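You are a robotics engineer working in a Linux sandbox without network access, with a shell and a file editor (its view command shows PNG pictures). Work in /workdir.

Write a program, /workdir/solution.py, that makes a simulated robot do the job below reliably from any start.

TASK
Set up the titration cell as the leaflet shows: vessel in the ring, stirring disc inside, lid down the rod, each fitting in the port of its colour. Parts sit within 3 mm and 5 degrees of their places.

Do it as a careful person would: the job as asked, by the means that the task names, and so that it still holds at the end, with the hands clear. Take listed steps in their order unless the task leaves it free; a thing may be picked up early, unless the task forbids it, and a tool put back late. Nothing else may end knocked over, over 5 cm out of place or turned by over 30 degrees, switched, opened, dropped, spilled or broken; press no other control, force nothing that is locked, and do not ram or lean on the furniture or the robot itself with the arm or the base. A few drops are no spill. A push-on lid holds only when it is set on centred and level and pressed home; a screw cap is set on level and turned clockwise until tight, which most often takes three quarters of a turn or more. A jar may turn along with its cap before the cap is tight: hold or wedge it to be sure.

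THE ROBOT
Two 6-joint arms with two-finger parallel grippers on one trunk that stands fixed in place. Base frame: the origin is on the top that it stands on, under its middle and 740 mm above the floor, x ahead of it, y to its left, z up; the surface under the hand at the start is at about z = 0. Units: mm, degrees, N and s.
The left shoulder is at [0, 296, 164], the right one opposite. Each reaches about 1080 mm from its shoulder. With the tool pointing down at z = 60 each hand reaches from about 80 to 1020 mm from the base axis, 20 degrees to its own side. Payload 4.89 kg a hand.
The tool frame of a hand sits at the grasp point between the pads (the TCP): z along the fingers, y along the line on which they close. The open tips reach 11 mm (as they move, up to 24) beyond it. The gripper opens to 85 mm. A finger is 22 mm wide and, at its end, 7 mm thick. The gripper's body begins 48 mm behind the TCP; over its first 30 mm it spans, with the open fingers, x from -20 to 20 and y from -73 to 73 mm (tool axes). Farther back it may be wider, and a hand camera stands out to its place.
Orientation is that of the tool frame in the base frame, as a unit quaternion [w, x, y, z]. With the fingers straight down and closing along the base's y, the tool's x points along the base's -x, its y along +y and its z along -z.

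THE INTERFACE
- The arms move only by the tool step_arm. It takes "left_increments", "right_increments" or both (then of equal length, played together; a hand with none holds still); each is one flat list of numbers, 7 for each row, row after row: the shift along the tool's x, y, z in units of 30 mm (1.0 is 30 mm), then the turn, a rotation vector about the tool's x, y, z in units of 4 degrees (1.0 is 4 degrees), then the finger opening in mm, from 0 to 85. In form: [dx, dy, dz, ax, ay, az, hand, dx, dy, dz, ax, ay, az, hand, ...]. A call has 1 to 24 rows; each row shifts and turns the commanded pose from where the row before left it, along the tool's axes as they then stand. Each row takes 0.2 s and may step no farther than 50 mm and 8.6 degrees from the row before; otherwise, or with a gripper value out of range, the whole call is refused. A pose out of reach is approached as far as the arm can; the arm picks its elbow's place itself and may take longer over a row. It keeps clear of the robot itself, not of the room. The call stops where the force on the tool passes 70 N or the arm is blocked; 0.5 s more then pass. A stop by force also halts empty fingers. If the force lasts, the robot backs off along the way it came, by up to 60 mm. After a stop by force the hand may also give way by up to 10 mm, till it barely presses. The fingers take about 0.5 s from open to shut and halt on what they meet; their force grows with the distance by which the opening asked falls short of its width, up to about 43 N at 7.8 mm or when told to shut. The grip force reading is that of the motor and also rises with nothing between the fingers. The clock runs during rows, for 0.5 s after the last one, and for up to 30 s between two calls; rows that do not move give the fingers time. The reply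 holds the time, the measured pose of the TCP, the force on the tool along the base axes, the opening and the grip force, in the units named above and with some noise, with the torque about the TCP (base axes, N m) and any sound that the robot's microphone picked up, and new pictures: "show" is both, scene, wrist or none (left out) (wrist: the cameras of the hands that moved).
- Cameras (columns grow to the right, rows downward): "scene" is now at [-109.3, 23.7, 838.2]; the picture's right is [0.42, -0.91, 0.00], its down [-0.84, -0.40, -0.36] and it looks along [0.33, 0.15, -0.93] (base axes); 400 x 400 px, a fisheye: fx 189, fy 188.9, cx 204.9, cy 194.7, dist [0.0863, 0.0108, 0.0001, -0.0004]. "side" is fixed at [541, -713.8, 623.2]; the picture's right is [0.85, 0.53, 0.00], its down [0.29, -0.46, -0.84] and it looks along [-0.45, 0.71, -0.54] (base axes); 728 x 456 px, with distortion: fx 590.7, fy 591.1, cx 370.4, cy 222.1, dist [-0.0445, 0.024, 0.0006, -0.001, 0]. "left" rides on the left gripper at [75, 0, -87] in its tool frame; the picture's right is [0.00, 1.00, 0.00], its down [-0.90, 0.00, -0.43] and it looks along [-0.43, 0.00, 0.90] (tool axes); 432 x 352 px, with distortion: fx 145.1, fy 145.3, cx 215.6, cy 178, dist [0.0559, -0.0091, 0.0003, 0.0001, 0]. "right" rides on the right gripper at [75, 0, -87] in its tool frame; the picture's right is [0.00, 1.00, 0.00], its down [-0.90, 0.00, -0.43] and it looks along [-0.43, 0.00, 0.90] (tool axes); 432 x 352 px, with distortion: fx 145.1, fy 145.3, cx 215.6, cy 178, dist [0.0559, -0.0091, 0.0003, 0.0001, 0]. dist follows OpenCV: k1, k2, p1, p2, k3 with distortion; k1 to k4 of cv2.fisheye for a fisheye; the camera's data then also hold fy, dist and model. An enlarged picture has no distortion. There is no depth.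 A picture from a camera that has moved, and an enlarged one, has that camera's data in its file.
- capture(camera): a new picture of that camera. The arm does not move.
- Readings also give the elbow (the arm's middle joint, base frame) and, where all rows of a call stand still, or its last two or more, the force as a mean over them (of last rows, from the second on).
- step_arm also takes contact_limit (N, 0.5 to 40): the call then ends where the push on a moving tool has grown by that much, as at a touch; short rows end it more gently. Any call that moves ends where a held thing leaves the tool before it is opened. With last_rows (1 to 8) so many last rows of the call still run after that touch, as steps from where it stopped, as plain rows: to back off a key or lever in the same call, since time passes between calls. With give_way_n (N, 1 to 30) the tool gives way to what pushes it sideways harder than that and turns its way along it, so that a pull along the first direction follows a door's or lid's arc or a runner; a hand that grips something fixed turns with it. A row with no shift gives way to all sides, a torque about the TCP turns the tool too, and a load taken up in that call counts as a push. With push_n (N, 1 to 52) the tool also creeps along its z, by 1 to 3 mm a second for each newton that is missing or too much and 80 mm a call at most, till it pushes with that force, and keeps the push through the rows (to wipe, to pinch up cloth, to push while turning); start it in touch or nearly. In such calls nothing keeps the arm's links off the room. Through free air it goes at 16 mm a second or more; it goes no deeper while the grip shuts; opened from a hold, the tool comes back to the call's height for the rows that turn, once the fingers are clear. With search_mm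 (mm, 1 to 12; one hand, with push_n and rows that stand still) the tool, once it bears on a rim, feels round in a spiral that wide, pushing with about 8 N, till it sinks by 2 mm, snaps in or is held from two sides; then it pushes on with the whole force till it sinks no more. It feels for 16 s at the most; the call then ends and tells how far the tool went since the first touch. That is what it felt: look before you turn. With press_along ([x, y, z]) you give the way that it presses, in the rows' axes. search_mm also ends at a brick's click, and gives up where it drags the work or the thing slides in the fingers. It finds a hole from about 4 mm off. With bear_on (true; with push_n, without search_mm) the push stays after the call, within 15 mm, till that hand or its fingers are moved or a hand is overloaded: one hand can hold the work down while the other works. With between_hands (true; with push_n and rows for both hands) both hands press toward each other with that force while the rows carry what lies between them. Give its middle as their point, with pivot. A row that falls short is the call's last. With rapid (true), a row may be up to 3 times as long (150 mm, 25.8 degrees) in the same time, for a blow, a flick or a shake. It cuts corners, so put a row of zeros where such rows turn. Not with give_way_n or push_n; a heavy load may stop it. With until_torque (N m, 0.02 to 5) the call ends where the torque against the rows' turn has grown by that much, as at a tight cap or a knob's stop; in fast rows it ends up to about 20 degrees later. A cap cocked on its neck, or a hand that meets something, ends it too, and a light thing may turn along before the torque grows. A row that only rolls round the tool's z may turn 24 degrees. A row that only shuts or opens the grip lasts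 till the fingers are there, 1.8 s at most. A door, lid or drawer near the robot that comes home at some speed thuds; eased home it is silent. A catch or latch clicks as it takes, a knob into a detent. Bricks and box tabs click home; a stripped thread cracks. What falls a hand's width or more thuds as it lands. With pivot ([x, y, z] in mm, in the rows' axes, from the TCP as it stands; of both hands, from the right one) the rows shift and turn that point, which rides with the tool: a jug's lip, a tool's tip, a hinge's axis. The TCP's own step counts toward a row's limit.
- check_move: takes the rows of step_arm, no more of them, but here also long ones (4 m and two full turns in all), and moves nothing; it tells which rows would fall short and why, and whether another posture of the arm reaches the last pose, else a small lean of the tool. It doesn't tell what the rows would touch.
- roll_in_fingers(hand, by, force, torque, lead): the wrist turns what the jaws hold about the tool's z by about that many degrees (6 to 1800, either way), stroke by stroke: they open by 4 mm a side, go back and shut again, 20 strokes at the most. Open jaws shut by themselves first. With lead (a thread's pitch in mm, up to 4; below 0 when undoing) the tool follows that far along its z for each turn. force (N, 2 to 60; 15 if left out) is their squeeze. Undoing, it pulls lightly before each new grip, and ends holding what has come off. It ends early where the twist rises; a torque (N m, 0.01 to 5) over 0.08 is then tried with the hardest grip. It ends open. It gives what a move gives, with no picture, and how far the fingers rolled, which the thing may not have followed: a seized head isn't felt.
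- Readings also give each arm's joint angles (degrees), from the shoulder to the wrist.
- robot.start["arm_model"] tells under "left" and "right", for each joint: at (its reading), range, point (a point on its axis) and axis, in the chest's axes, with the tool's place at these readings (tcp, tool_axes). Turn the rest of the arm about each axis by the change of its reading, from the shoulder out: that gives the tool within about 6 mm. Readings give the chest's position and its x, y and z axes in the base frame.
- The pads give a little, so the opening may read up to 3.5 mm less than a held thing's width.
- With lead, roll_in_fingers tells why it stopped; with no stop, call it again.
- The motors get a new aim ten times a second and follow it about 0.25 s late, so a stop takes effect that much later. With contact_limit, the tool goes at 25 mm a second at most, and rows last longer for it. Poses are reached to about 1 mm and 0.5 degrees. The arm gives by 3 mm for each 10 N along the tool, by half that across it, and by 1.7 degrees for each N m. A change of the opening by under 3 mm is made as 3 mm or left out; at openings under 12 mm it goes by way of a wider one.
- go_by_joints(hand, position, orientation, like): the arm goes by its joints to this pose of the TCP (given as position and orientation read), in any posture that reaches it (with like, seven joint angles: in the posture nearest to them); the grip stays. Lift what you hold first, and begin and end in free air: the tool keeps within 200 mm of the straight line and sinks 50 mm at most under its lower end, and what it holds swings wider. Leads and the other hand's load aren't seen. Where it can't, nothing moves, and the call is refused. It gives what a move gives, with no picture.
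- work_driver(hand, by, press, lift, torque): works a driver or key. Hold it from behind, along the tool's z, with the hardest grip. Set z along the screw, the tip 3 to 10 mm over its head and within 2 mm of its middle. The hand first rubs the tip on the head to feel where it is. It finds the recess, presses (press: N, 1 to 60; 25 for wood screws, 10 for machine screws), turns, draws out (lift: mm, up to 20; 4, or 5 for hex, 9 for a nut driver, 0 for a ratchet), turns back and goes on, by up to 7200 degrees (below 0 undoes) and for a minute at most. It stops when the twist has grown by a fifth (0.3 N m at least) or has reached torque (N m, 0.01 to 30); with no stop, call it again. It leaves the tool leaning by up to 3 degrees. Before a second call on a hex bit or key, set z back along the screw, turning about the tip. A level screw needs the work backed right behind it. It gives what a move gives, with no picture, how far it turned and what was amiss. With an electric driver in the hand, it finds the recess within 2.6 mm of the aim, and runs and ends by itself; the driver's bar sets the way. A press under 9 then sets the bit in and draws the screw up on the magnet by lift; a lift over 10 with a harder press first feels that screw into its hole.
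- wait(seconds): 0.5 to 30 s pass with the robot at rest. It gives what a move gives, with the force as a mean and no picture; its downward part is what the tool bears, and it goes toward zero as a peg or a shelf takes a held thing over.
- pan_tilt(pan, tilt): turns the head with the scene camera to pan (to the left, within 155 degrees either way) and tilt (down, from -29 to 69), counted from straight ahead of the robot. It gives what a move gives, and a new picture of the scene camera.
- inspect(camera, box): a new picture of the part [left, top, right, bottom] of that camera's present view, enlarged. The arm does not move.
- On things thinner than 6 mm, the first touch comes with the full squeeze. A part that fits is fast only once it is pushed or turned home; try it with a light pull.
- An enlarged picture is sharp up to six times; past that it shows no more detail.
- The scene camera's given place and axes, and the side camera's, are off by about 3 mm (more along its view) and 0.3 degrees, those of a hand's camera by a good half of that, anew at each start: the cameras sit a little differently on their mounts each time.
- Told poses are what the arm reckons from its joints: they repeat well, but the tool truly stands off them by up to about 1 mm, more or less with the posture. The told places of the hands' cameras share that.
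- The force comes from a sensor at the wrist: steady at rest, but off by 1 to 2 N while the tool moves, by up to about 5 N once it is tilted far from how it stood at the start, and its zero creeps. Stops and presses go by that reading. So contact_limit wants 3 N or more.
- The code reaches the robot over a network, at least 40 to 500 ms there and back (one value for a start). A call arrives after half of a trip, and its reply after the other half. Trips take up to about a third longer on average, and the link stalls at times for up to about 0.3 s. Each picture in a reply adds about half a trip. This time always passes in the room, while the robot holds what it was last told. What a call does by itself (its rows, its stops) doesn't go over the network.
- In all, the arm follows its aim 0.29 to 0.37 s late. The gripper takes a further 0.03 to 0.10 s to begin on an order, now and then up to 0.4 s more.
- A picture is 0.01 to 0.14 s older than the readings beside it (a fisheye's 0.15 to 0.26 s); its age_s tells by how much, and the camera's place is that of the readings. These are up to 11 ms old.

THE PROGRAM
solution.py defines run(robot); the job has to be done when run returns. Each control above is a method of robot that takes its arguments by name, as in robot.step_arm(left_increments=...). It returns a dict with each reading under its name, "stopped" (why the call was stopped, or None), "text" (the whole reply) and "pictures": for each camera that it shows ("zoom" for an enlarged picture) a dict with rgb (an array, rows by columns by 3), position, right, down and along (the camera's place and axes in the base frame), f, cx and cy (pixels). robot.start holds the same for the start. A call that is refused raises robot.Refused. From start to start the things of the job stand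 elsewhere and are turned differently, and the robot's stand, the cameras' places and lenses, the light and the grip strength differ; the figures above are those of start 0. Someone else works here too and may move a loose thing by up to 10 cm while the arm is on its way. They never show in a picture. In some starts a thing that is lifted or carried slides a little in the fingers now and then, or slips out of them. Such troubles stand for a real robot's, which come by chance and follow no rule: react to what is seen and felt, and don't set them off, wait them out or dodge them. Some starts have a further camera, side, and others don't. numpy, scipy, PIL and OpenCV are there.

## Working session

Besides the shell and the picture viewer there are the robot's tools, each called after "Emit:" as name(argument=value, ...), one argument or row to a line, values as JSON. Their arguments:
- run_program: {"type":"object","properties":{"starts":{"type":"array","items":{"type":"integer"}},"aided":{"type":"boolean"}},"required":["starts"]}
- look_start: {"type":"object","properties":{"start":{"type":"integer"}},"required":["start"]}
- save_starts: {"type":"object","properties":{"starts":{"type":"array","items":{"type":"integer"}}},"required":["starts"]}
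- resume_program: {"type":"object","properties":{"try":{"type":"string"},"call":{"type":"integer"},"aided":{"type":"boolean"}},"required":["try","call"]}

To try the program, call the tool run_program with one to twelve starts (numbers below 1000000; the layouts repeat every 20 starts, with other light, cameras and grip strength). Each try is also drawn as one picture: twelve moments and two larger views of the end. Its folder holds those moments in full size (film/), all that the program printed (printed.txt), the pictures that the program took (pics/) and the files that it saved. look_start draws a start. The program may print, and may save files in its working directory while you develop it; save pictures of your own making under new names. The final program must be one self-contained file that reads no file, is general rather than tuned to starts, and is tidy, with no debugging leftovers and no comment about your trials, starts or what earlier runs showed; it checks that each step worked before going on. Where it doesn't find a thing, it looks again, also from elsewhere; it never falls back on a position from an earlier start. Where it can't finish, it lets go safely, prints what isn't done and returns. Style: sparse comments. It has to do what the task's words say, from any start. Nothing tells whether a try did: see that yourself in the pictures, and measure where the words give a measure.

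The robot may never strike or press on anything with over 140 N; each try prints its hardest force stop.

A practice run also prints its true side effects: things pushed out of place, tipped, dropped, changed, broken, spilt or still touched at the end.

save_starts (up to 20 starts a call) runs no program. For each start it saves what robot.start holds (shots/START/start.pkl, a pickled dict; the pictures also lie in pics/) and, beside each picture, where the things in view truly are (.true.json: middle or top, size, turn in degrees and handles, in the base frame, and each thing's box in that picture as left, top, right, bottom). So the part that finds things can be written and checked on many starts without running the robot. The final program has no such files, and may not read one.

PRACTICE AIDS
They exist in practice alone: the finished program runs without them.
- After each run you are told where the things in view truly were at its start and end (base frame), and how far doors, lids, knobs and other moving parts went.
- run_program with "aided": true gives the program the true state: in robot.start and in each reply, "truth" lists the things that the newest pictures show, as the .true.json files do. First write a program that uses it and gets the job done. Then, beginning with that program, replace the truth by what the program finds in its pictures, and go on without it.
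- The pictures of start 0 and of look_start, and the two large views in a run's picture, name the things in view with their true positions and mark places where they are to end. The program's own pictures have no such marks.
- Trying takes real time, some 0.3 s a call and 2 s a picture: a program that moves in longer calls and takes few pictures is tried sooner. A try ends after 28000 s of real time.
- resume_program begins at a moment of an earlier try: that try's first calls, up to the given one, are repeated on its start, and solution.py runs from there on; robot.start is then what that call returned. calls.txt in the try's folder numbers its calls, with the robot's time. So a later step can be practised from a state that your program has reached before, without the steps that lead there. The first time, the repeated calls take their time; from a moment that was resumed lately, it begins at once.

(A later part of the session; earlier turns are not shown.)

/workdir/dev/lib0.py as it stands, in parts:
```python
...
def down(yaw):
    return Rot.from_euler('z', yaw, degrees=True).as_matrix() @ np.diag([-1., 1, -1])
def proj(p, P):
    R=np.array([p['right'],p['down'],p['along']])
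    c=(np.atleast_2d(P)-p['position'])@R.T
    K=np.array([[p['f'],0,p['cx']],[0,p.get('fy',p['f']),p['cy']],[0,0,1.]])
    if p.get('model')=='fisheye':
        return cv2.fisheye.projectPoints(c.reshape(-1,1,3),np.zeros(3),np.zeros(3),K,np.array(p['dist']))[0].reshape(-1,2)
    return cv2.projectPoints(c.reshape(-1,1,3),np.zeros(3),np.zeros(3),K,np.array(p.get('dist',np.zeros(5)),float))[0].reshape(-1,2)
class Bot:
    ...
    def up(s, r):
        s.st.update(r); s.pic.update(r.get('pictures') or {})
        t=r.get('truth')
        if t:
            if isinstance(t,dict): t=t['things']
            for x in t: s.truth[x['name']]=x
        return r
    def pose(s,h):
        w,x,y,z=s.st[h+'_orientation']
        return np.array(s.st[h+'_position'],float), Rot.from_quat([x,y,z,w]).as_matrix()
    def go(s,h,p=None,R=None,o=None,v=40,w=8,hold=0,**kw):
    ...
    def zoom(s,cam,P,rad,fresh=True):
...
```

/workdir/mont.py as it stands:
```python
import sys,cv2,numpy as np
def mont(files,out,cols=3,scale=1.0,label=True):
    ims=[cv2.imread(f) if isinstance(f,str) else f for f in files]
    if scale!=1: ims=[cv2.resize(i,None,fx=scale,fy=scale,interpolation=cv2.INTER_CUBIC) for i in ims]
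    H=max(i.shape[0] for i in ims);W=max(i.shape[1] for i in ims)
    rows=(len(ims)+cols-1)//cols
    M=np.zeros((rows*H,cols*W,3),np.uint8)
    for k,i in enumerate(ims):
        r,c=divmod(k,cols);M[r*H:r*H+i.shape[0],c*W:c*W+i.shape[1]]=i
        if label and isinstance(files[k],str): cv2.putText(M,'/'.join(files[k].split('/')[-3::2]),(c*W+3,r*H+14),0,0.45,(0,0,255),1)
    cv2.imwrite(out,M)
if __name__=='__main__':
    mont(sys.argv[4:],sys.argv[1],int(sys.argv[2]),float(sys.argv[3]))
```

View /workdir/v/a.png

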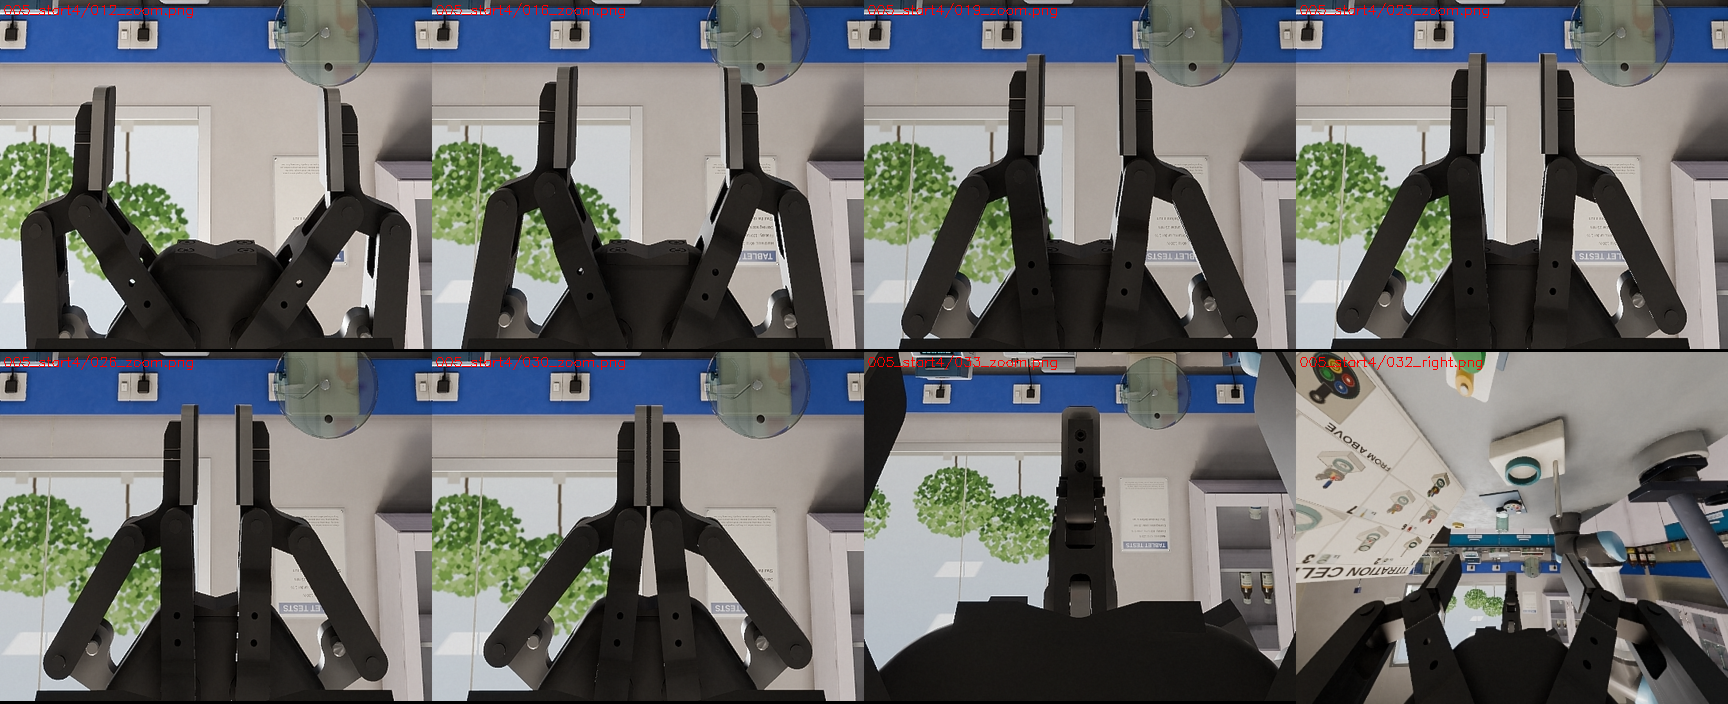

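View /workdir/v/b.png

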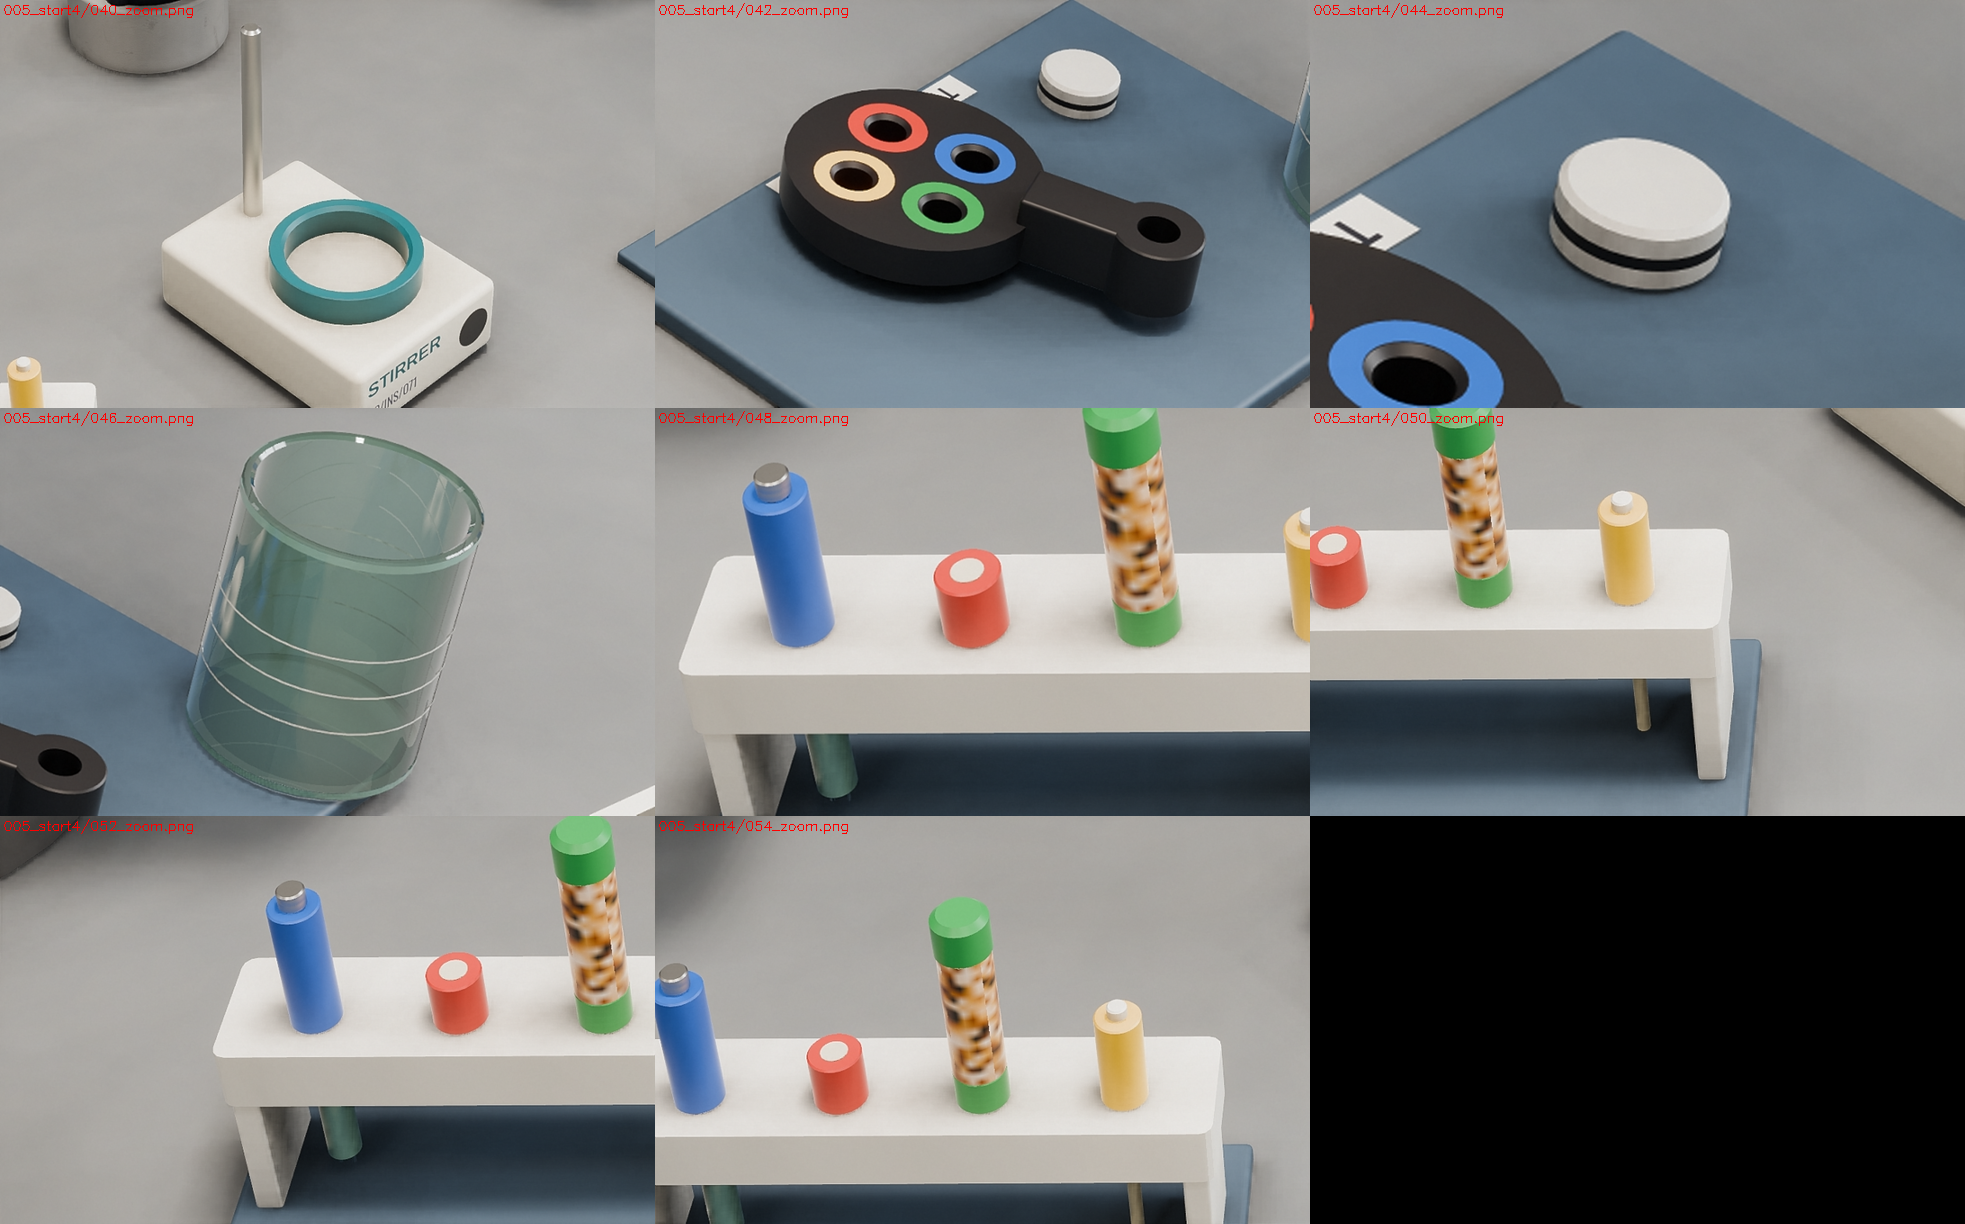

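```bash
cd /workdir; cat > dev/geo1.py <<'EOF'
import sys; sys.path.insert(0,'dev'); sys.path.insert(0,'.')
from lib0 import *
from mont import mont
o=pickle.load(open('runs/004_start2/out.pkl','rb'))
def ortho(p,c,z,half,s=6,yaw=0):
    g=(np.arange(-half*s,half*s)+.5)/s
    U,V=np.meshgrid(g,-g)
    a=np.radians(yaw)
    P=np.stack([c[0]+U*np.cos(a)-V*np.sin(a),c[1]+U*np.sin(a)+V*np.cos(a),z+0*U],-1).reshape(-1,3)
    uv=proj(p,P).astype(np.float32).reshape(len(g),len(g),2)
    im=cv2.remap(p['rgb'],uv[...,0],uv[...,1],cv2.INTER_CUBIC)[...,::-1].copy()
    for k in range(-half//10*10,half,10):
        x=int((k+half)*s)
        cv2.line(im,(x,0),(x,12),(0,0,255));cv2.line(im,(0,x),(12,x),(0,0,255))
    n=im.shape[0]//2
    cv2.line(im,(n,0),(n,2*n),(255,0,255));cv2.line(im,(0,n),(2*n,n),(255,0,255))
    return im
def ray(p,uv):
    R=np.array([p['right'],p['down'],p['along']])
    d=np.array([(uv[0]-p['cx'])/p['f'],(uv[1]-p['cy'])/p['f'],1])@R
    return p['position'],d/np.linalg.norm(d)
def tri(rays):
    A=sum(np.eye(3)-np.outer(d,d) for o,d in rays);b=sum((np.eye(3)-np.outer(d,d))@o for o,d in rays)
    X=np.linalg.solve(A,b)
    return X,[round(np.linalg.norm(np.cross(X-o,d)),2) for o,d in rays]
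if __name__=='__main__':
    L=[o[k][0] for k in o if k[0]=='lid']
    pts={'y':[(222,83),(312,157),(118,137)],'r':[(286,112),(302,217),(165,90)],'b':[(254,171),(237,212),(216,137)],'g':[(192,144),(244,151),(169,182)],'h':[(165,280),(91,180),(292,258)]}
    for k,v in pts.items(): print(k,tri([ray(p,u) for p,u in zip(L,v)]))
    S=[o[k][0] for k in o if k[0]=='stand']
    print('rodtop',tri([ray(S[0],(355,225)),ray(S[2],(213,134))]))
    print('rodfoot',tri([ray(S[0],(303,119)),ray(S[1],(270,210)),ray(S[2],(213,57))]))
    print('ring',tri([ray(S[0],(193,162)),ray(S[1],(199,138)),ray(S[2],(213,177))]))
    mont([ortho(p,(293,121),26,60,5,-115) for p in L]+[ortho(p,(293,121),35,60,5,-115) for p in L]+[ortho(p,(343,-50),52,60,5,19) for p in S],'v/a.png')
EOF
python3 dev/geo1.py
```

```text
y (array([255.81, 123.66,  24.36]), [np.float64(0.68), np.float64(1.72), np.float64(1.69)])
r (array([266.25, 146.06,  24.37]), [np.float64(0.69), np.float64(1.74), np.float64(1.8)])
b (array([288.77, 135.5 ,  24.54]), [np.float64(0.89), np.float64(1.59), np.float64(1.81)])
g (array([278.3 , 112.92,  24.62]), [np.float64(0.71), np.float64(1.52), np.float64(1.46)])
h (array([331.67, 101.81,  32.  ]), [np.float64(0.82), np.float64(1.83), np.float64(1.72)])
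rodtop (array([324.26,  -1.7 , 156.78]), [np.float64(0.73), np.float64(0.73)])
rodfoot (array([324.17,  -1.16,  43.56]), [np.float64(1.09), np.float64(1.96), np.float64(2.11)])
ring (array([346.58, -63.82,  53.14]), [np.float64(0.83), np.float64(1.96), np.float64(1.98)])
```

View /workdir/v/a.png

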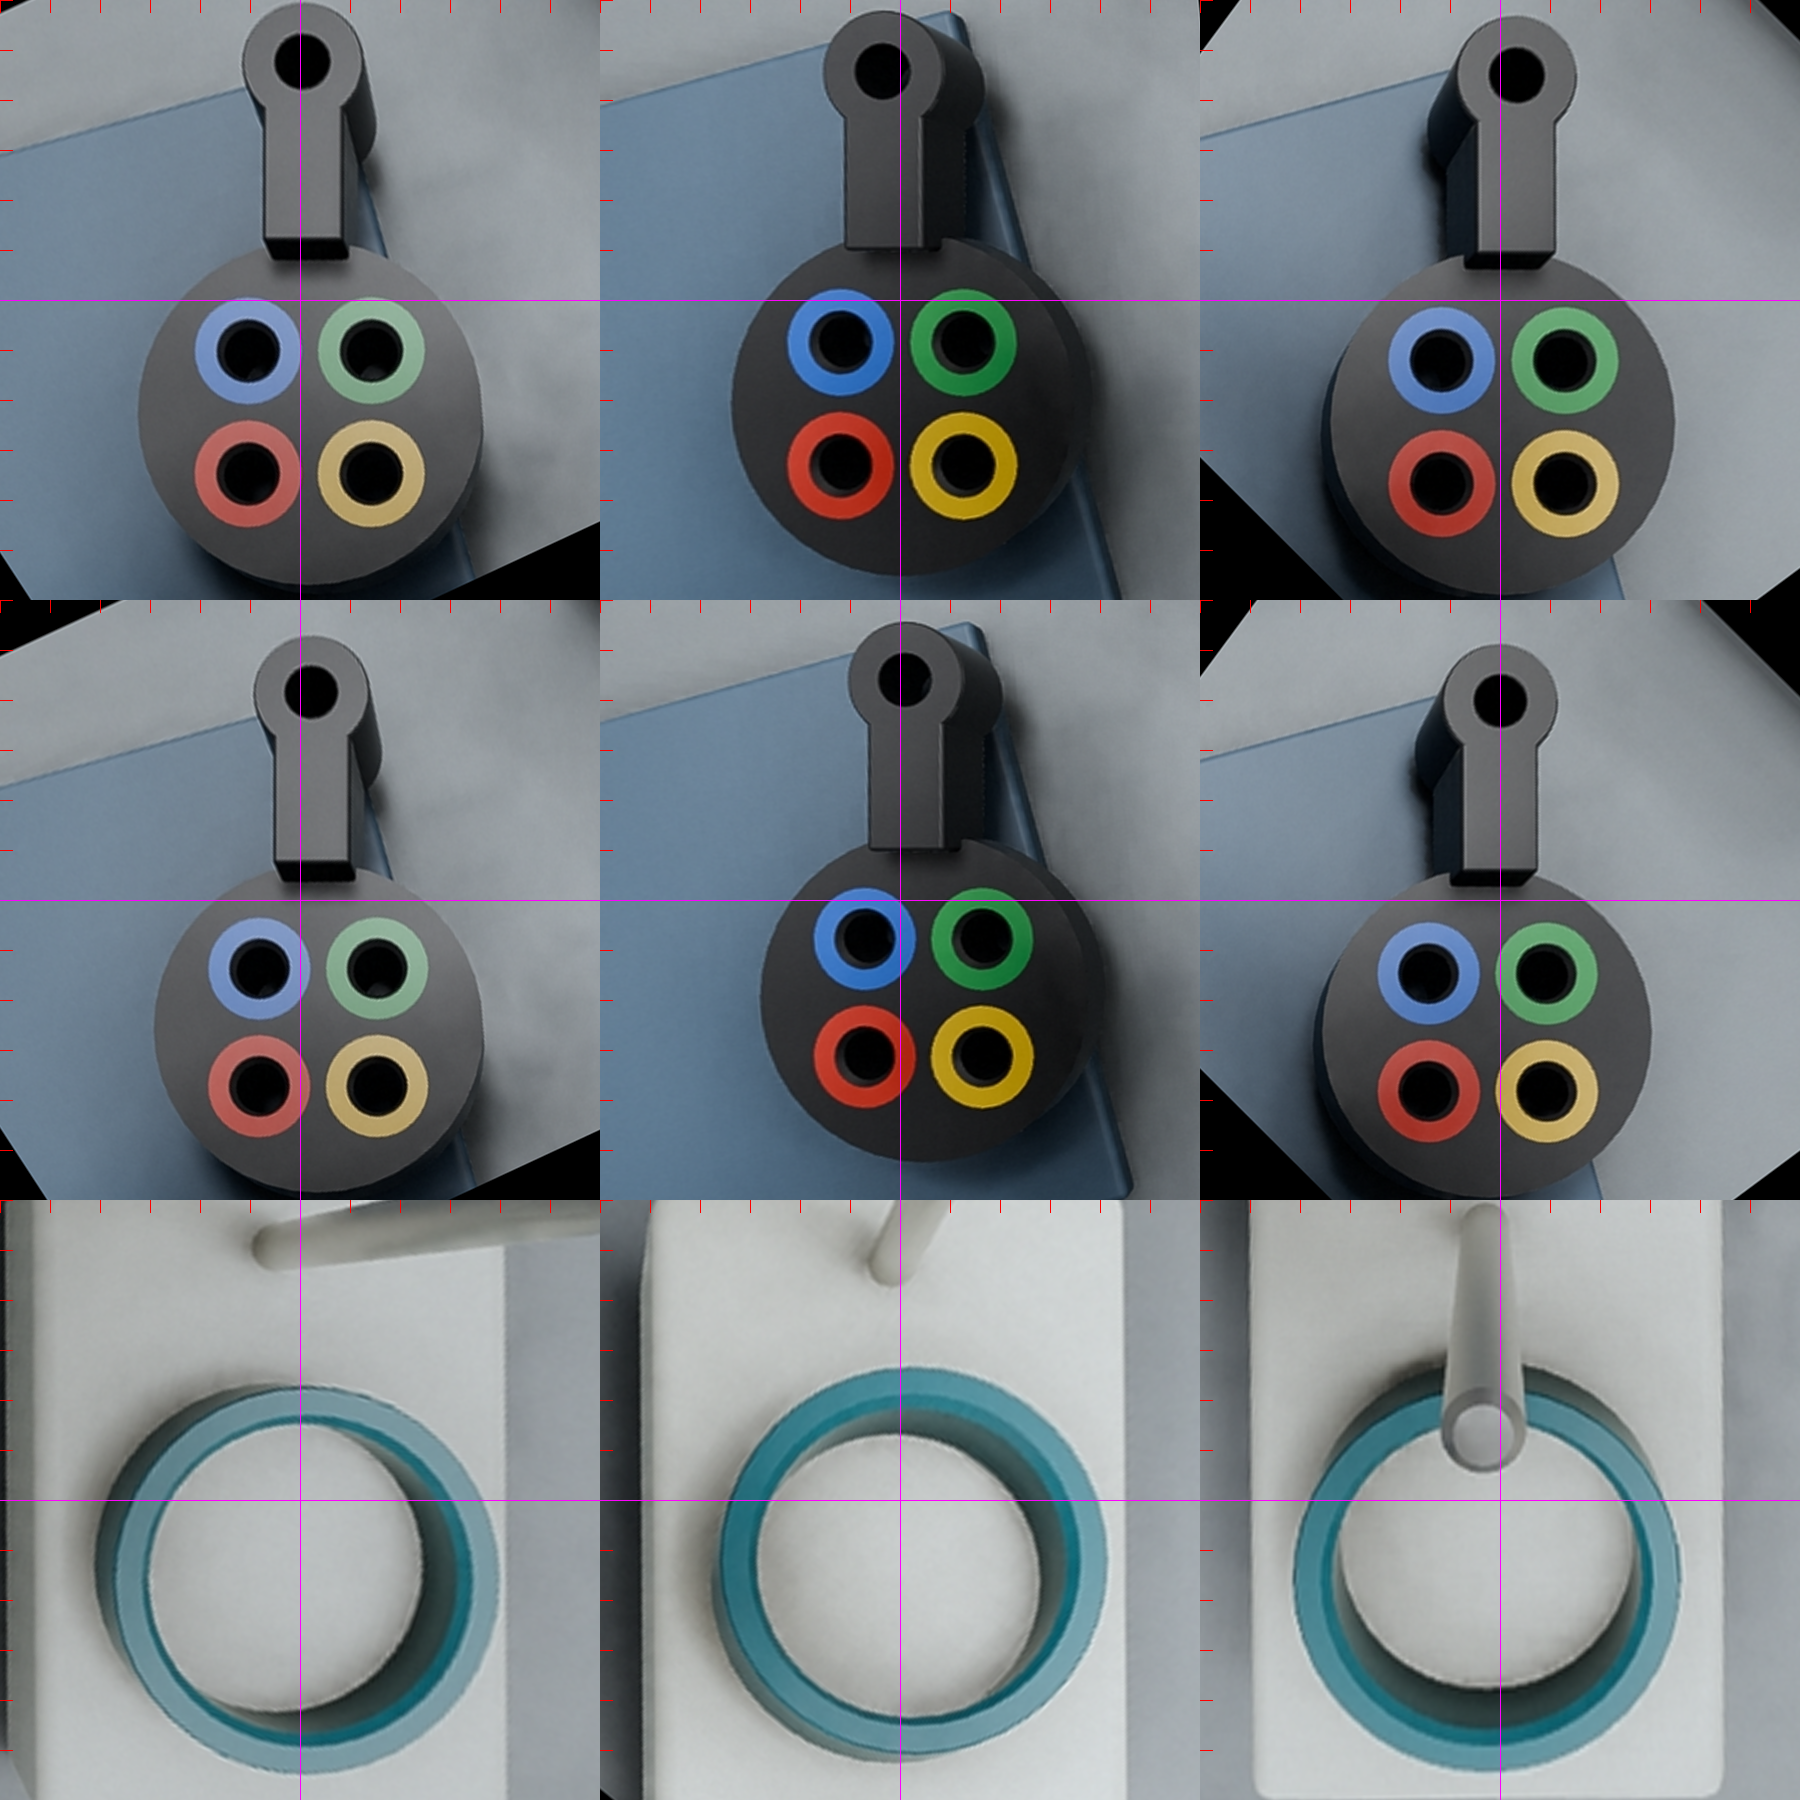

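```bash
cd /workdir; cat > dev/e3.py <<'EOF'
def run(robot):
    b=Bot(robot)
    T=b.truth
    for h in ('left','right'):
        p,R=b.pose(h); b.go(h,[p[0],p[1],340]); 
    b.go('right',[350,-400,340],down(0))
    b.go('left',[350,250,340],down(0))
    c=lambda n:np.array(T[n]['centre'],float)
    h='left'
    def show(t): print(t,b.st['time'],b.st[h+'_position'],b.st[h+'_orientation'],b.st[h+'_wrist_force'])
    b.go(h,[300,150,200],down(40)); show('go')
    for i in range(3): b.up(robot.wait(seconds=0.5)); show('wait')
    for i in range(3): b.up(robot.step_arm(left_increments=[0,0,0,0,0,0,85])); show('zero')
    for i in range(4): b.up(robot.step_arm(left_increments=[0,0,0.01,0,0,0,85])); show('0.3z')
    for i in range(4): b.up(robot.step_arm(left_increments=[0.01,0,0,0,0,0,85])); show('0.3x')
    for i in range(3): b.up(robot.step_arm(left_increments=[0,0,0,0,0,.1,85])); show('.4deg')
    for i in range(3): b.go(h,[300,150,200],down(40)); show('go')
    for i in range(3): b.go(h,[330,100,150],down(-40),hold=2); show('go')
    print(b.st['text'])
    out={}
    a=np.radians(T['cell lid']['yaw']); L=c('cell lid')+np.array([np.sin(a),-np.cos(a),0])*21.5
    for z in (70,150):
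        for yaw in (-120,-40,40,120):
            b.go(h,[L[0],L[1],z+20],down(yaw),hold=2,w=8.5)
            out[('lid',z,yaw)]=(b.zoom(h,c('cell lid'),62),b.pose(h),b.pic[h])
    b.go(h,[L[0],L[1],250],down(0))
    a=np.radians(T['titration stand']['yaw']); S=c('titration stand')+np.array([np.sin(a),-np.cos(a),0])*15
    b.go(h,[S[0],S[1],250])
    for yaw in (-120,-40,40,120):
        b.go(h,[S[0],S[1],200],down(yaw),hold=2,w=8.5)
        out[('stand',yaw)]=(b.zoom(h,[S[0],S[1],50],45),b.pose(h),b.pic[h])
        rod=S+np.array([-np.sin(a),np.cos(a),0])*66; rod[2]=150
        out[('rod',yaw)]=(b.zoom(h,rod,25,False),b.pose(h),b.pic[h])
    pickle.dump(out,open('out.pkl','wb'))
EOF
cat dev/lib0.py dev/e3.py > solution.py
```

```text
(no output)
```

Emit:
run_program(
  starts=[6],
  aided=true,
)

```text
start 6: the program ran to its end; ended at 88 s after 70 calls; force stops 0; side effects: none; picture: runs/006_start6/film.png
truly, at the start (base frame, mm): titration stand middle [260.0, -21.0, 80.0], turned -115.0 degrees; titration vessel middle [297.0, 274.0, 48.0], turned -97.0 degrees; stirring disc middle [231.0, 282.0, 13.0], turned -97.0 degrees; cell lid middle [239.0, 158.0, 22.0], turned 31.0 degrees; septum plug middle [297.0, -234.0, 76.0], turned -99.0 degrees; dosing tip middle [311.0, -151.0, 61.0], turned -99.0 degrees; platinum electrode middle [290.0, -275.0, 69.0], turned -99.0 degrees; drying tube middle [304.0, -192.0, 102.0], turned -99.0 degrees; titration cell leaflet middle [539.0, -60.0, 133.0], turned -89.0 degrees; lens wipe box middle [590.0, -510.0, 35.0], turned -97.0 degrees; fitting holder middle [296.0, -212.0, 37.0], turned -99.0 degrees; cell parts holder middle [262.0, 218.0, 4.0], turned -97.0 degrees
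truly, at the end (base frame, mm): titration stand middle [260.0, -21.0, 80.0], turned -115.0 degrees; titration vessel middle [297.0, 274.0, 48.0], turned -97.0 degrees; stirring disc middle [231.0, 282.0, 13.0], turned -97.0 degrees; cell lid middle [239.0, 158.0, 22.0], turned 31.0 degrees; septum plug middle [297.0, -234.0, 76.0], turned -99.0 degrees; dosing tip middle [311.0, -151.0, 61.0], turned -99.0 degrees; platinum electrode middle [290.0, -275.0, 69.0], turned -99.0 degrees; drying tube middle [304.0, -192.0, 102.0], turned -99.0 degrees; fitting holder middle [296.0, -212.0, 37.0], turned -99.0 degrees; cell parts holder middle [262.0, 218.0, 4.0], turned -97.0 degrees; titration cell leaflet middle [539.0, -60.0, 133.0], turned -89.0 degrees; lens wipe box middle [590.0, -510.0, 35.0], turned -97.0 degrees
39, 0.002] [0.0, 0.1, -0.1]
zero 13.8 [300.2, 150.5, 199.8] [-0.002, -0.343, 0.939, 0.002] [0.1, 0.0, -0.5]
zero 14.8 [300.2, 150.4, 199.8] [-0.002, -0.343, 0.939, 0.002] [0.0, 0.1, -0.2]
zero 15.9 [300.2, 150.4, 199.8] [-0.002, -0.343, 0.939, 0.002] [-0.1, 0.0, -0.4]
0.3z 17.0 [300.2, 150.4, 199.8] [-0.002, -0.343, 0.939, 0.002] [-0.2, 0.3, -0.2]
0.3z 18.0 [300.3, 150.4, 198.7] [-0.002, -0.343, 0.939, 0.002] [0.1, 0.3, -0.5]
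0.3z 19.1 [300.3, 150.5, 198.8] [-0.002, -0.343, 0.939, 0.002] [-0.2, 0.0, -0.6]
0.3z 20.1 [300.3, 150.5, 198.7] [-0.002, -0.343, 0.939, 0.002] [0.1, 0.4, -0.8]
0.3x 21.2 [300.3, 150.5, 198.8] [-0.002, -0.343, 0.939, 0.002] [0.0, -0.1, -0.6]
0.3x 22.3 [300.3, 150.5, 198.7] [-0.002, -0.343, 0.939, 0.002] [0.0, 0.1, -0.4]
0.3x 23.3 [299.7, 149.6, 198.7] [-0.002, -0.343, 0.939, 0.002] [0.0, 0.2, -0.5]
0.3x 24.4 [299.7, 149.6, 198.7] [-0.002, -0.343, 0.939, 0.002] [0.1, 0.3, -0.4]
.4deg 25.4 [299.7, 149.6, 198.7] [-0.002, -0.343, 0.939, 0.002] [0.0, 0.1, -0.6]
.4deg 26.4 [299.7, 149.6, 198.7] [-0.002, -0.339, 0.941, 0.002] [0.1, 0.3, -0.3]
.4deg 27.5 [299.7, 149.6, 198.6] [-0.002, -0.335, 0.942, 0.002] [-0.1, -0.3, -0.1]
go 28.6 [299.7, 149.7, 199.7] [0.001, -0.339, 0.941, -0.001] [-0.1, -0.3, -0.4]
go 29.6 [299.9, 150.3, 200.7] [0.001, -0.343, 0.939, -0.001] [-0.4, 0.1, -0.5]
go 30.7 [301.0, 149.8, 199.7] [0.001, -0.343, 0.939, -0.001] [-0.3, 0.3, -0.7]
go 34.1 [329.1, 100.0, 150.2] [-0.004, 0.342, 0.94, 0.0] [-0.4, 0.4, -0.3]
go 35.6 [330.5, 100.3, 149.6] [0.001, 0.342, 0.94, 0.004] [-0.3, 0.0, -0.5]
go 37.0 [329.6, 100.7, 149.6] [0.0, 0.342, 0.94, -0.001] [-0.5, -0.2, -0.3]
time: 37.0
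left_position: [329.6, 100.7, 149.6]
left_orientation: [0.0, 0.342, 0.94, -0.001]
left_wrist_force: [-0.5, -0.2, -0.3]
left_mean force: [-0.43, -0.12, -0.19]
left_ft_torque: [0.03, -0.06, 0.01]
left_opening: 85.1
left_gripper_force: 0.0
left_joint angles: [31.1, -6.0, 0.0, 125.9, 120.0, 89.9, -8.9]
left_elbow: [18.0, 437.0, 586.9]
right_position: [350.4, -399.6, 339.9]
right_orientation: [0.0, 0.0, 1.0, -0.001]
right_wrist_force: [0.1, -0.2, 0.5]
right_mean force: [0.06, -0.18, 0.43]
right_ft_torque: [0.05, 0.02, 0.01]
right_opening: 85.1
right_gripper_force: 0.0
right_joint angles: [-23.4, -32.6, 0.0, 113.8, 81.2, 90.0, -23.4]
right_elbow: [-147.8, -322.9, 522.0]
left joints allow a turn about the tool's z of: [160.0, -180.0]
chest position: [-0.1, -0.0, 164.1]
chest axes: [[1.0, 0.0, 0.0], [0.0, 1.0, 0.0], [0.0, 0.0, 1.0]]
head pan, tilt: [-30.5, 68.8]
```

```bash
cd /workdir; cat > dev/e4.py <<'EOF'
def run(robot):
    b=Bot(robot)
    for h in ('left','right'):
        p,R=b.pose(h); b.go(h,[p[0],p[1],340]); 
    h='left'
    b.go(h,[300,150,250],down(25),hold=3)
    p0,R0=b.pose(h)
    cmd=np.zeros(6); log=[]
    def st(d,n=1,**kw):
        nonlocal cmd
        d=np.array(d,float); cmd=cmd+d*n
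        b.up(robot.step_arm(left_increments=(list(d[:3]/30)+list(d[3:]/4)+[85])*n,**kw))
        p,R=b.pose(h)
        m=np.r_[R0.T@(p-p0),Rot.from_matrix(R0.T@R).as_rotvec(degrees=True)]
        print(d,n,'cmd',cmd,'err',m-cmd)
    for i in range(10): st([.2,0,0,0,0,0])
    for i in range(10): st([0,.2,0,0,0,0])
    for i in range(4): st([-1.3,0,0,0,0,0])
    for i in range(4): st([0,0,2.4,0,0,0])
    for i in range(3): st([0,0,-2.4,0,0,0],5)
    for i in range(3): st([0,0,7.7,0,0,0],1)
    for i in range(3): st([0,0,3.3,0,0,0],3,contact_limit=5)
    for i in range(3): st([3.3,1.2,-5.2,0,0,0],1)
    for i in range(3): st([0,0,0,0.7,0,0],1)
    for i in range(3): st([0,0,0,-0.7,0.1,0.2],1)
    for i in range(3): st([0.3,0.2,-5.2,0,0,0],1)
EOF
cat dev/lib0.py dev/e4.py > solution.py
```

```text
(no output)
```

Emit:
run_program(
  starts=[6],
)

```text
start 6: the program ran to its end; ended at 61 s after 52 calls; force stops 0; side effects: none; picture: runs/007_start6/film.png
truly, at the start (base frame, mm): titration stand middle [260.0, -21.0, 80.0], turned -115.0 degrees; titration vessel middle [297.0, 274.0, 48.0], turned -97.0 degrees; stirring disc middle [231.0, 282.0, 13.0], turned -97.0 degrees; cell lid middle [239.0, 158.0, 22.0], turned 31.0 degrees; septum plug middle [297.0, -234.0, 76.0], turned -99.0 degrees; dosing tip middle [311.0, -151.0, 61.0], turned -99.0 degrees; platinum electrode middle [290.0, -275.0, 69.0], turned -99.0 degrees; drying tube middle [304.0, -192.0, 102.0], turned -99.0 degrees; titration cell leaflet middle [539.0, -60.0, 133.0], turned -89.0 degrees; lens wipe box middle [590.0, -510.0, 35.0], turned -97.0 degrees; fitting holder middle [296.0, -212.0, 37.0], turned -99.0 degrees; cell parts holder middle [262.0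, 218.0, 4.0], turned -97.0 degrees
truly, at the end (base frame, mm): titration stand middle [260.0, -21.0, 80.0], turned -115.0 degrees; titration vessel middle [297.0, 274.0, 48.0], turned -97.0 degrees; stirring disc middle [231.0, 282.0, 13.0], turned -97.0 degrees; cell lid middle [239.0, 158.0, 22.0], turned 31.0 degrees; septum plug middle [297.0, -234.0, 76.0], turned -99.0 degrees; dosing tip middle [311.0, -151.0, 61.0], turned -99.0 degrees; platinum electrode middle [290.0, -275.0, 69.0], turned -99.0 degrees; drying tube middle [304.0, -192.0, 102.0], turned -99.0 degrees; cell parts holder middle [262.0, 218.0, 4.0], turned -97.0 degrees; lens wipe box middle [590.0, -510.0, 35.0], turned -97.0 degrees; titration cell leaflet middle [539.0, -60.0, 133.0], turned -89.0 degrees; fitting holder middle [296.0, -212.0, 37.0], turned -99.0 degrees
3.2  2.   7.2  0.   0.   0. ] err [-0.01  0.13 -0.49  0.    0.    0.  ]
[0.  0.  2.4 0.  0.  0. ] 1 cmd [-3.2  2.   9.6  0.   0.   0. ] err [-0.1  -0.14 -0.69  0.    0.    0.  ]
[ 0.   0.  -2.4  0.   0.   0. ] 5 cmd [-3.2  2.  -2.4  0.   0.   0. ] err [ 0.07 -0.03 -0.09  0.    0.    0.  ]
[ 0.   0.  -2.4  0.   0.   0. ] 5 cmd [ -3.2   2.  -14.4   0.    0.    0. ] err [ 0.12  0.12 -0.39  0.    0.    0.  ]
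[ 0.   0.  -2.4  0.   0.   0. ] 5 cmd [ -3.2   2.  -26.4   0.    0.    0. ] err [ 0.43  0.41 -0.19  0.    0.    0.  ]
[0.  0.  7.7 0.  0.  0. ] 1 cmd [ -3.2   2.  -18.7   0.    0.    0. ] err [ 0.21  0.17 -0.39  0.    0.    0.  ]
[0.  0.  7.7 0.  0.  0. ] 1 cmd [ -3.2   2.  -11.    0.    0.    0. ] err [ 0.29 -0.02 -0.99  0.    0.    0.  ]
[0.  0.  7.7 0.  0.  0. ] 1 cmd [-3.2  2.  -3.3  0.   0.   0. ] err [ 0.3  -0.04 -0.39  0.    0.    0.  ]
[0.  0.  3.3 0.  0.  0. ] 3 cmd [-3.2  2.   6.6  0.   0.   0. ] err [ 0.35  0.08 -0.59  0.    0.    0.  ]
[0.  0.  3.3 0.  0.  0. ] 3 cmd [-3.2  2.  16.5  0.   0.   0. ] err [ 0.22  0.1  -0.29  0.    0.    0.  ]
[0.  0.  3.3 0.  0.  0. ] 3 cmd [-3.2  2.  26.4  0.   0.   0. ] err [ 0.12 -0.4  -0.6   0.    0.    0.  ]
[ 3.3  1.2 -5.2  0.   0.   0. ] 1 cmd [ 0.1  3.2 21.2  0.   0.   0. ] err [-0.34  0.84 -0.39  0.11  0.02 -0.  ]
[ 3.3  1.2 -5.2  0.   0.   0. ] 1 cmd [ 3.4  4.4 16.   0.   0.   0. ] err [ 0.13  0.31 -0.39  0.    0.    0.  ]
[ 3.3  1.2 -5.2  0.   0.   0. ] 1 cmd [ 6.7  5.6 10.8  0.   0.   0. ] err [ 0.54  0.63 -0.19  0.    0.    0.  ]
[0.  0.  0.  0.7 0.  0. ] 1 cmd [ 6.7  5.6 10.8  0.7  0.   0. ] err [ 0.45  0.81 -0.09 -0.03  0.15 -0.  ]
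[0.  0.  0.  0.7 0.  0. ] 1 cmd [ 6.7  5.6 10.8  1.4  0.   0. ] err [ 0.41  0.9  -0.09  0.08  0.21 -0.  ]
[0.  0.  0.  0.7 0.  0. ] 1 cmd [ 6.7  5.6 10.8  2.1  0.   0. ] err [ 0.5   0.95 -0.09 -0.21 -0.05 -0.  ]
[ 0.   0.   0.  -0.7  0.1  0.2] 1 cmd [ 6.7  5.6 10.8  1.4  0.1  0.2] err [ 0.41  0.9  -0.09  0.08  0.11  0.27]
[ 0.   0.   0.  -0.7  0.1  0.2] 1 cmd [ 6.7  5.6 10.8  0.7  0.2  0.4] err [ 0.45  0.81  0.01  0.22 -0.11 -0.15]
[ 0.   0.   0.  -0.7  0.1  0.2] 1 cmd [ 6.7  5.6 10.8 -0.   0.3  0.6] err [-0.04  0.69 -1.19  0.35  0.25  0.1 ]
[ 0.3  0.2 -5.2  0.   0.   0. ] 1 cmd [ 7.   5.8  5.6 -0.   0.3  0.6] err [-0.21  0.46 -0.49  0.24  0.22  0.1 ]
[ 0.3  0.2 -5.2  0.   0.   0. ] 1 cmd [ 7.3  6.   0.4 -0.   0.3  0.6] err [ 0.13  1.01 -0.49  0.24  0.22  0.1 ]
[ 0.3  0.2 -5.2  0.   0.   0. ] 1 cmd [ 7.6  6.2 -4.8 -0.   0.3  0.6] err [-0.49  0.56 -0.39  0.35  0.25  0.1 ]
```

```bash
cd /workdir; cat runs/007_start6/printed.txt
```

```text
[0.2 0.  0.  0.  0.  0. ] 1 cmd [0.2 0.  0.  0.  0.  0. ] err [-0.2  0.   0.   0.   0.   0. ]
[0.2 0.  0.  0.  0.  0. ] 1 cmd [0.4 0.  0.  0.  0.  0. ] err [-0.4  0.   0.   0.   0.   0. ]
[0.2 0.  0.  0.  0.  0. ] 1 cmd [0.6 0.  0.  0.  0.  0. ] err [-0.04  0.92  0.1   0.    0.    0.  ]
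[0.2 0.  0.  0.  0.  0. ] 1 cmd [0.8 0.  0.  0.  0.  0. ] err [-0.24  0.92  0.1   0.    0.    0.  ]
[0.2 0.  0.  0.  0.  0. ] 1 cmd [1. 0. 0. 0. 0. 0.] err [-0.44  0.92  0.1   0.    0.    0.  ]
[0.2 0.  0.  0.  0.  0. ] 1 cmd [1.2 0.  0.  0.  0.  0. ] err [0.2  0.55 0.   0.   0.   0.  ]
[0.2 0.  0.  0.  0.  0. ] 1 cmd [1.4 0.  0.  0.  0.  0. ] err [0.   0.55 0.   0.   0.   0.  ]
[0.2 0.  0.  0.  0.  0. ] 1 cmd [1.6 0.  0.  0.  0.  0. ] err [-0.2   0.55  0.    0.    0.    0.  ]
[0.2 0.  0.  0.  0.  0. ] 1 cmd [1.8 0.  0.  0.  0.  0. ] err [-0.4   0.55  0.    0.    0.    0.  ]
[0.2 0.  0.  0.  0.  0. ] 1 cmd [2. 0. 0. 0. 0. 0.] err [-0.6   0.55  0.    0.    0.    0.  ]
[0.  0.2 0.  0.  0.  0. ] 1 cmd [2.  0.2 0.  0.  0.  0. ] err [-0.6   0.35  0.    0.    0.    0.  ]
[0.  0.2 0.  0.  0.  0. ] 1 cmd [2.  0.4 0.  0.  0.  0. ] err [-0.04  0.85  0.1   0.    0.    0.  ]
[0.  0.2 0.  0.  0.  0. ] 1 cmd [2.  0.6 0.  0.  0.  0. ] err [-0.04  0.65  0.    0.    0.    0.  ]
[0.  0.2 0.  0.  0.  0. ] 1 cmd [2.  0.8 0.  0.  0.  0. ] err [-0.04  0.45  0.    0.    0.    0.  ]
[0.  0.2 0.  0.  0.  0. ] 1 cmd [2. 1. 0. 0. 0. 0.] err [-0.04  0.25  0.    0.    0.    0.  ]
[0.  0.2 0.  0.  0.  0. ] 1 cmd [2.  1.2 0.  0.  0.  0. ] err [-0.04  0.05  0.    0.    0.    0.  ]
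[0.  0.2 0.  0.  0.  0. ] 1 cmd [2.  1.4 0.  0.  0.  0. ] err [-0.04 -0.15  0.    0.    0.    0.  ]
[0.  0.2 0.  0.  0.  0. ] 1 cmd [2.  1.6 0.  0.  0.  0. ] err [0.51 0.35 0.2  0.   0.   0.  ]
[0.  0.2 0.  0.  0.  0. ] 1 cmd [2.  1.8 0.  0.  0.  0. ] err [0.51 0.15 0.2  0.   0.   0.  ]
[0.  0.2 0.  0.  0.  0. ] 1 cmd [2. 2. 0. 0. 0. 0.] err [ 0.03  0.27 -0.8   0.    0.    0.  ]
[-1.3  0.   0.   0.   0.   0. ] 1 cmd [0.7 2.  0.  0.  0.  0. ] err [ 0.36  0.93 -0.59  0.    0.    0.  ]
[-1.3  0.   0.   0.   0.   0. ] 1 cmd [-0.6  2.   0.   0.   0.   0. ] err [ 0.26  0.38 -0.6   0.    0.    0.  ]
[-1.3  0.   0.   0.   0.   0. ] 1 cmd [-1.9  2.   0.   0.   0.   0. ] err [ 0.22  0.42 -0.49  0.    0.    0.  ]
[-1.3  0.   0.   0.   0.   0. ] 1 cmd [-3.2  2.   0.   0.   0.   0. ] err [ 0.03  0.05 -0.39  0.    0.    0.  ]
[0.  0.  2.4 0.  0.  0. ] 1 cmd [-3.2  2.   2.4  0.   0.   0. ] err [ 0.26  0.04 -0.79  0.    0.    0.  ]
[0.  0.  2.4 0.  0.  0. ] 1 cmd [-3.2  2.   4.8  0.   0.   0. ] err [0.22 0.13 0.01 0.   0.   0.  ]
[0.  0.  2.4 0.  0.  0. ] 1 cmd [-3.2  2.   7.2  0.   0.   0. ] err [-0.01  0.13 -0.49  0.    0.    0.  ]
[0.  0.  2.4 0.  0.  0. ] 1 cmd [-3.2  2.   9.6  0.   0.   0. ] err [-0.1  -0.14 -0.69  0.    0.    0.  ]
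[ 0.   0.  -2.4  0.   0.   0. ] 5 cmd [-3.2  2.  -2.4  0.   0.   0. ] err [ 0.07 -0.03 -0.09  0.    0.    0.  ]
[ 0.   0.  -2.4  0.   0.   0. ] 5 cmd [ -3.2   2.  -14.4   0.    0.    0. ] err [ 0.12  0.12 -0.39  0.    0.    0.  ]
[ 0.   0.  -2.4  0.   0.   0. ] 5 cmd [ -3.2   2.  -26.4   0.    0.    0. ] err [ 0.43  0.41 -0.19  0.    0.    0.  ]
[0.  0.  7.7 0.  0.  0. ] 1 cmd [ -3.2   2.  -18.7   0.    0.    0. ] err [ 0.21  0.17 -0.39  0.    0.    0.  ]
[0.  0.  7.7 0.  0.  0. ] 1 cmd [ -3.2   2.  -11.    0.    0.    0. ] err [ 0.29 -0.02 -0.99  0.    0.    0.  ]
[0.  0.  7.7 0.  0.  0. ] 1 cmd [-3.2  2.  -3.3  0.   0.   0. ] err [ 0.3  -0.04 -0.39  0.    0.    0.  ]
[0.  0.  3.3 0.  0.  0. ] 3 cmd [-3.2  2.   6.6  0.   0.   0. ] err [ 0.35  0.08 -0.59  0.    0.    0.  ]
[0.  0.  3.3 0.  0.  0. ] 3 cmd [-3.2  2.  16.5  0.   0.   0. ] err [ 0.22  0.1  -0.29  0.    0.    0.  ]
[0.  0.  3.3 0.  0.  0. ] 3 cmd [-3.2  2.  26.4  0.   0.   0. ] err [ 0.12 -0.4  -0.6   0.    0.    0.  ]
[ 3.3  1.2 -5.2  0.   0.   0. ] 1 cmd [ 0.1  3.2 21.2  0.   0.   0. ] err [-0.34  0.84 -0.39  0.11  0.02 -0.  ]
[ 3.3  1.2 -5.2  0.   0.   0. ] 1 cmd [ 3.4  4.4 16.   0.   0.   0. ] err [ 0.13  0.31 -0.39  0.    0.    0.  ]
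[ 3.3  1.2 -5.2  0.   0.   0. ] 1 cmd [ 6.7  5.6 10.8  0.   0.   0. ] err [ 0.54  0.63 -0.19  0.    0.    0.  ]
[0.  0.  0.  0.7 0.  0. ] 1 cmd [ 6.7  5.6 10.8  0.7  0.   0. ] err [ 0.45  0.81 -0.09 -0.03  0.15 -0.  ]
[0.  0.  0.  0.7 0.  0. ] 1 cmd [ 6.7  5.6 10.8  1.4  0.   0. ] err [ 0.41  0.9  -0.09  0.08  0.21 -0.  ]
[0.  0.  0.  0.7 0.  0. ] 1 cmd [ 6.7  5.6 10.8  2.1  0.   0. ] err [ 0.5   0.95 -0.09 -0.21 -0.05 -0.  ]
[ 0.   0.   0.  -0.7  0.1  0.2] 1 cmd [ 6.7  5.6 10.8  1.4  0.1  0.2] err [ 0.41  0.9  -0.09  0.08  0.11  0.27]
[ 0.   0.   0.  -0.7  0.1  0.2] 1 cmd [ 6.7  5.6 10.8  0.7  0.2  0.4] err [ 0.45  0.81  0.01  0.22 -0.11 -0.15]
[ 0.   0.   0.  -0.7  0.1  0.2] 1 cmd [ 6.7  5.6 10.8 -0.   0.3  0.6] err [-0.04  0.69 -1.19  0.35  0.25  0.1 ]
[ 0.3  0.2 -5.2  0.   0.   0. ] 1 cmd [ 7.   5.8  5.6 -0.   0.3  0.6] err [-0.21  0.46 -0.49  0.24  0.22  0.1 ]
[ 0.3  0.2 -5.2  0.   0.   0. ] 1 cmd [ 7.3  6.   0.4 -0.   0.3  0.6] err [ 0.13  1.01 -0.49  0.24  0.22  0.1 ]
[ 0.3  0.2 -5.2  0.   0.   0. ] 1 cmd [ 7.6  6.2 -4.8 -0.   0.3  0.6] err [-0.49  0.56 -0.39  0.35  0.25  0.1 ]
```

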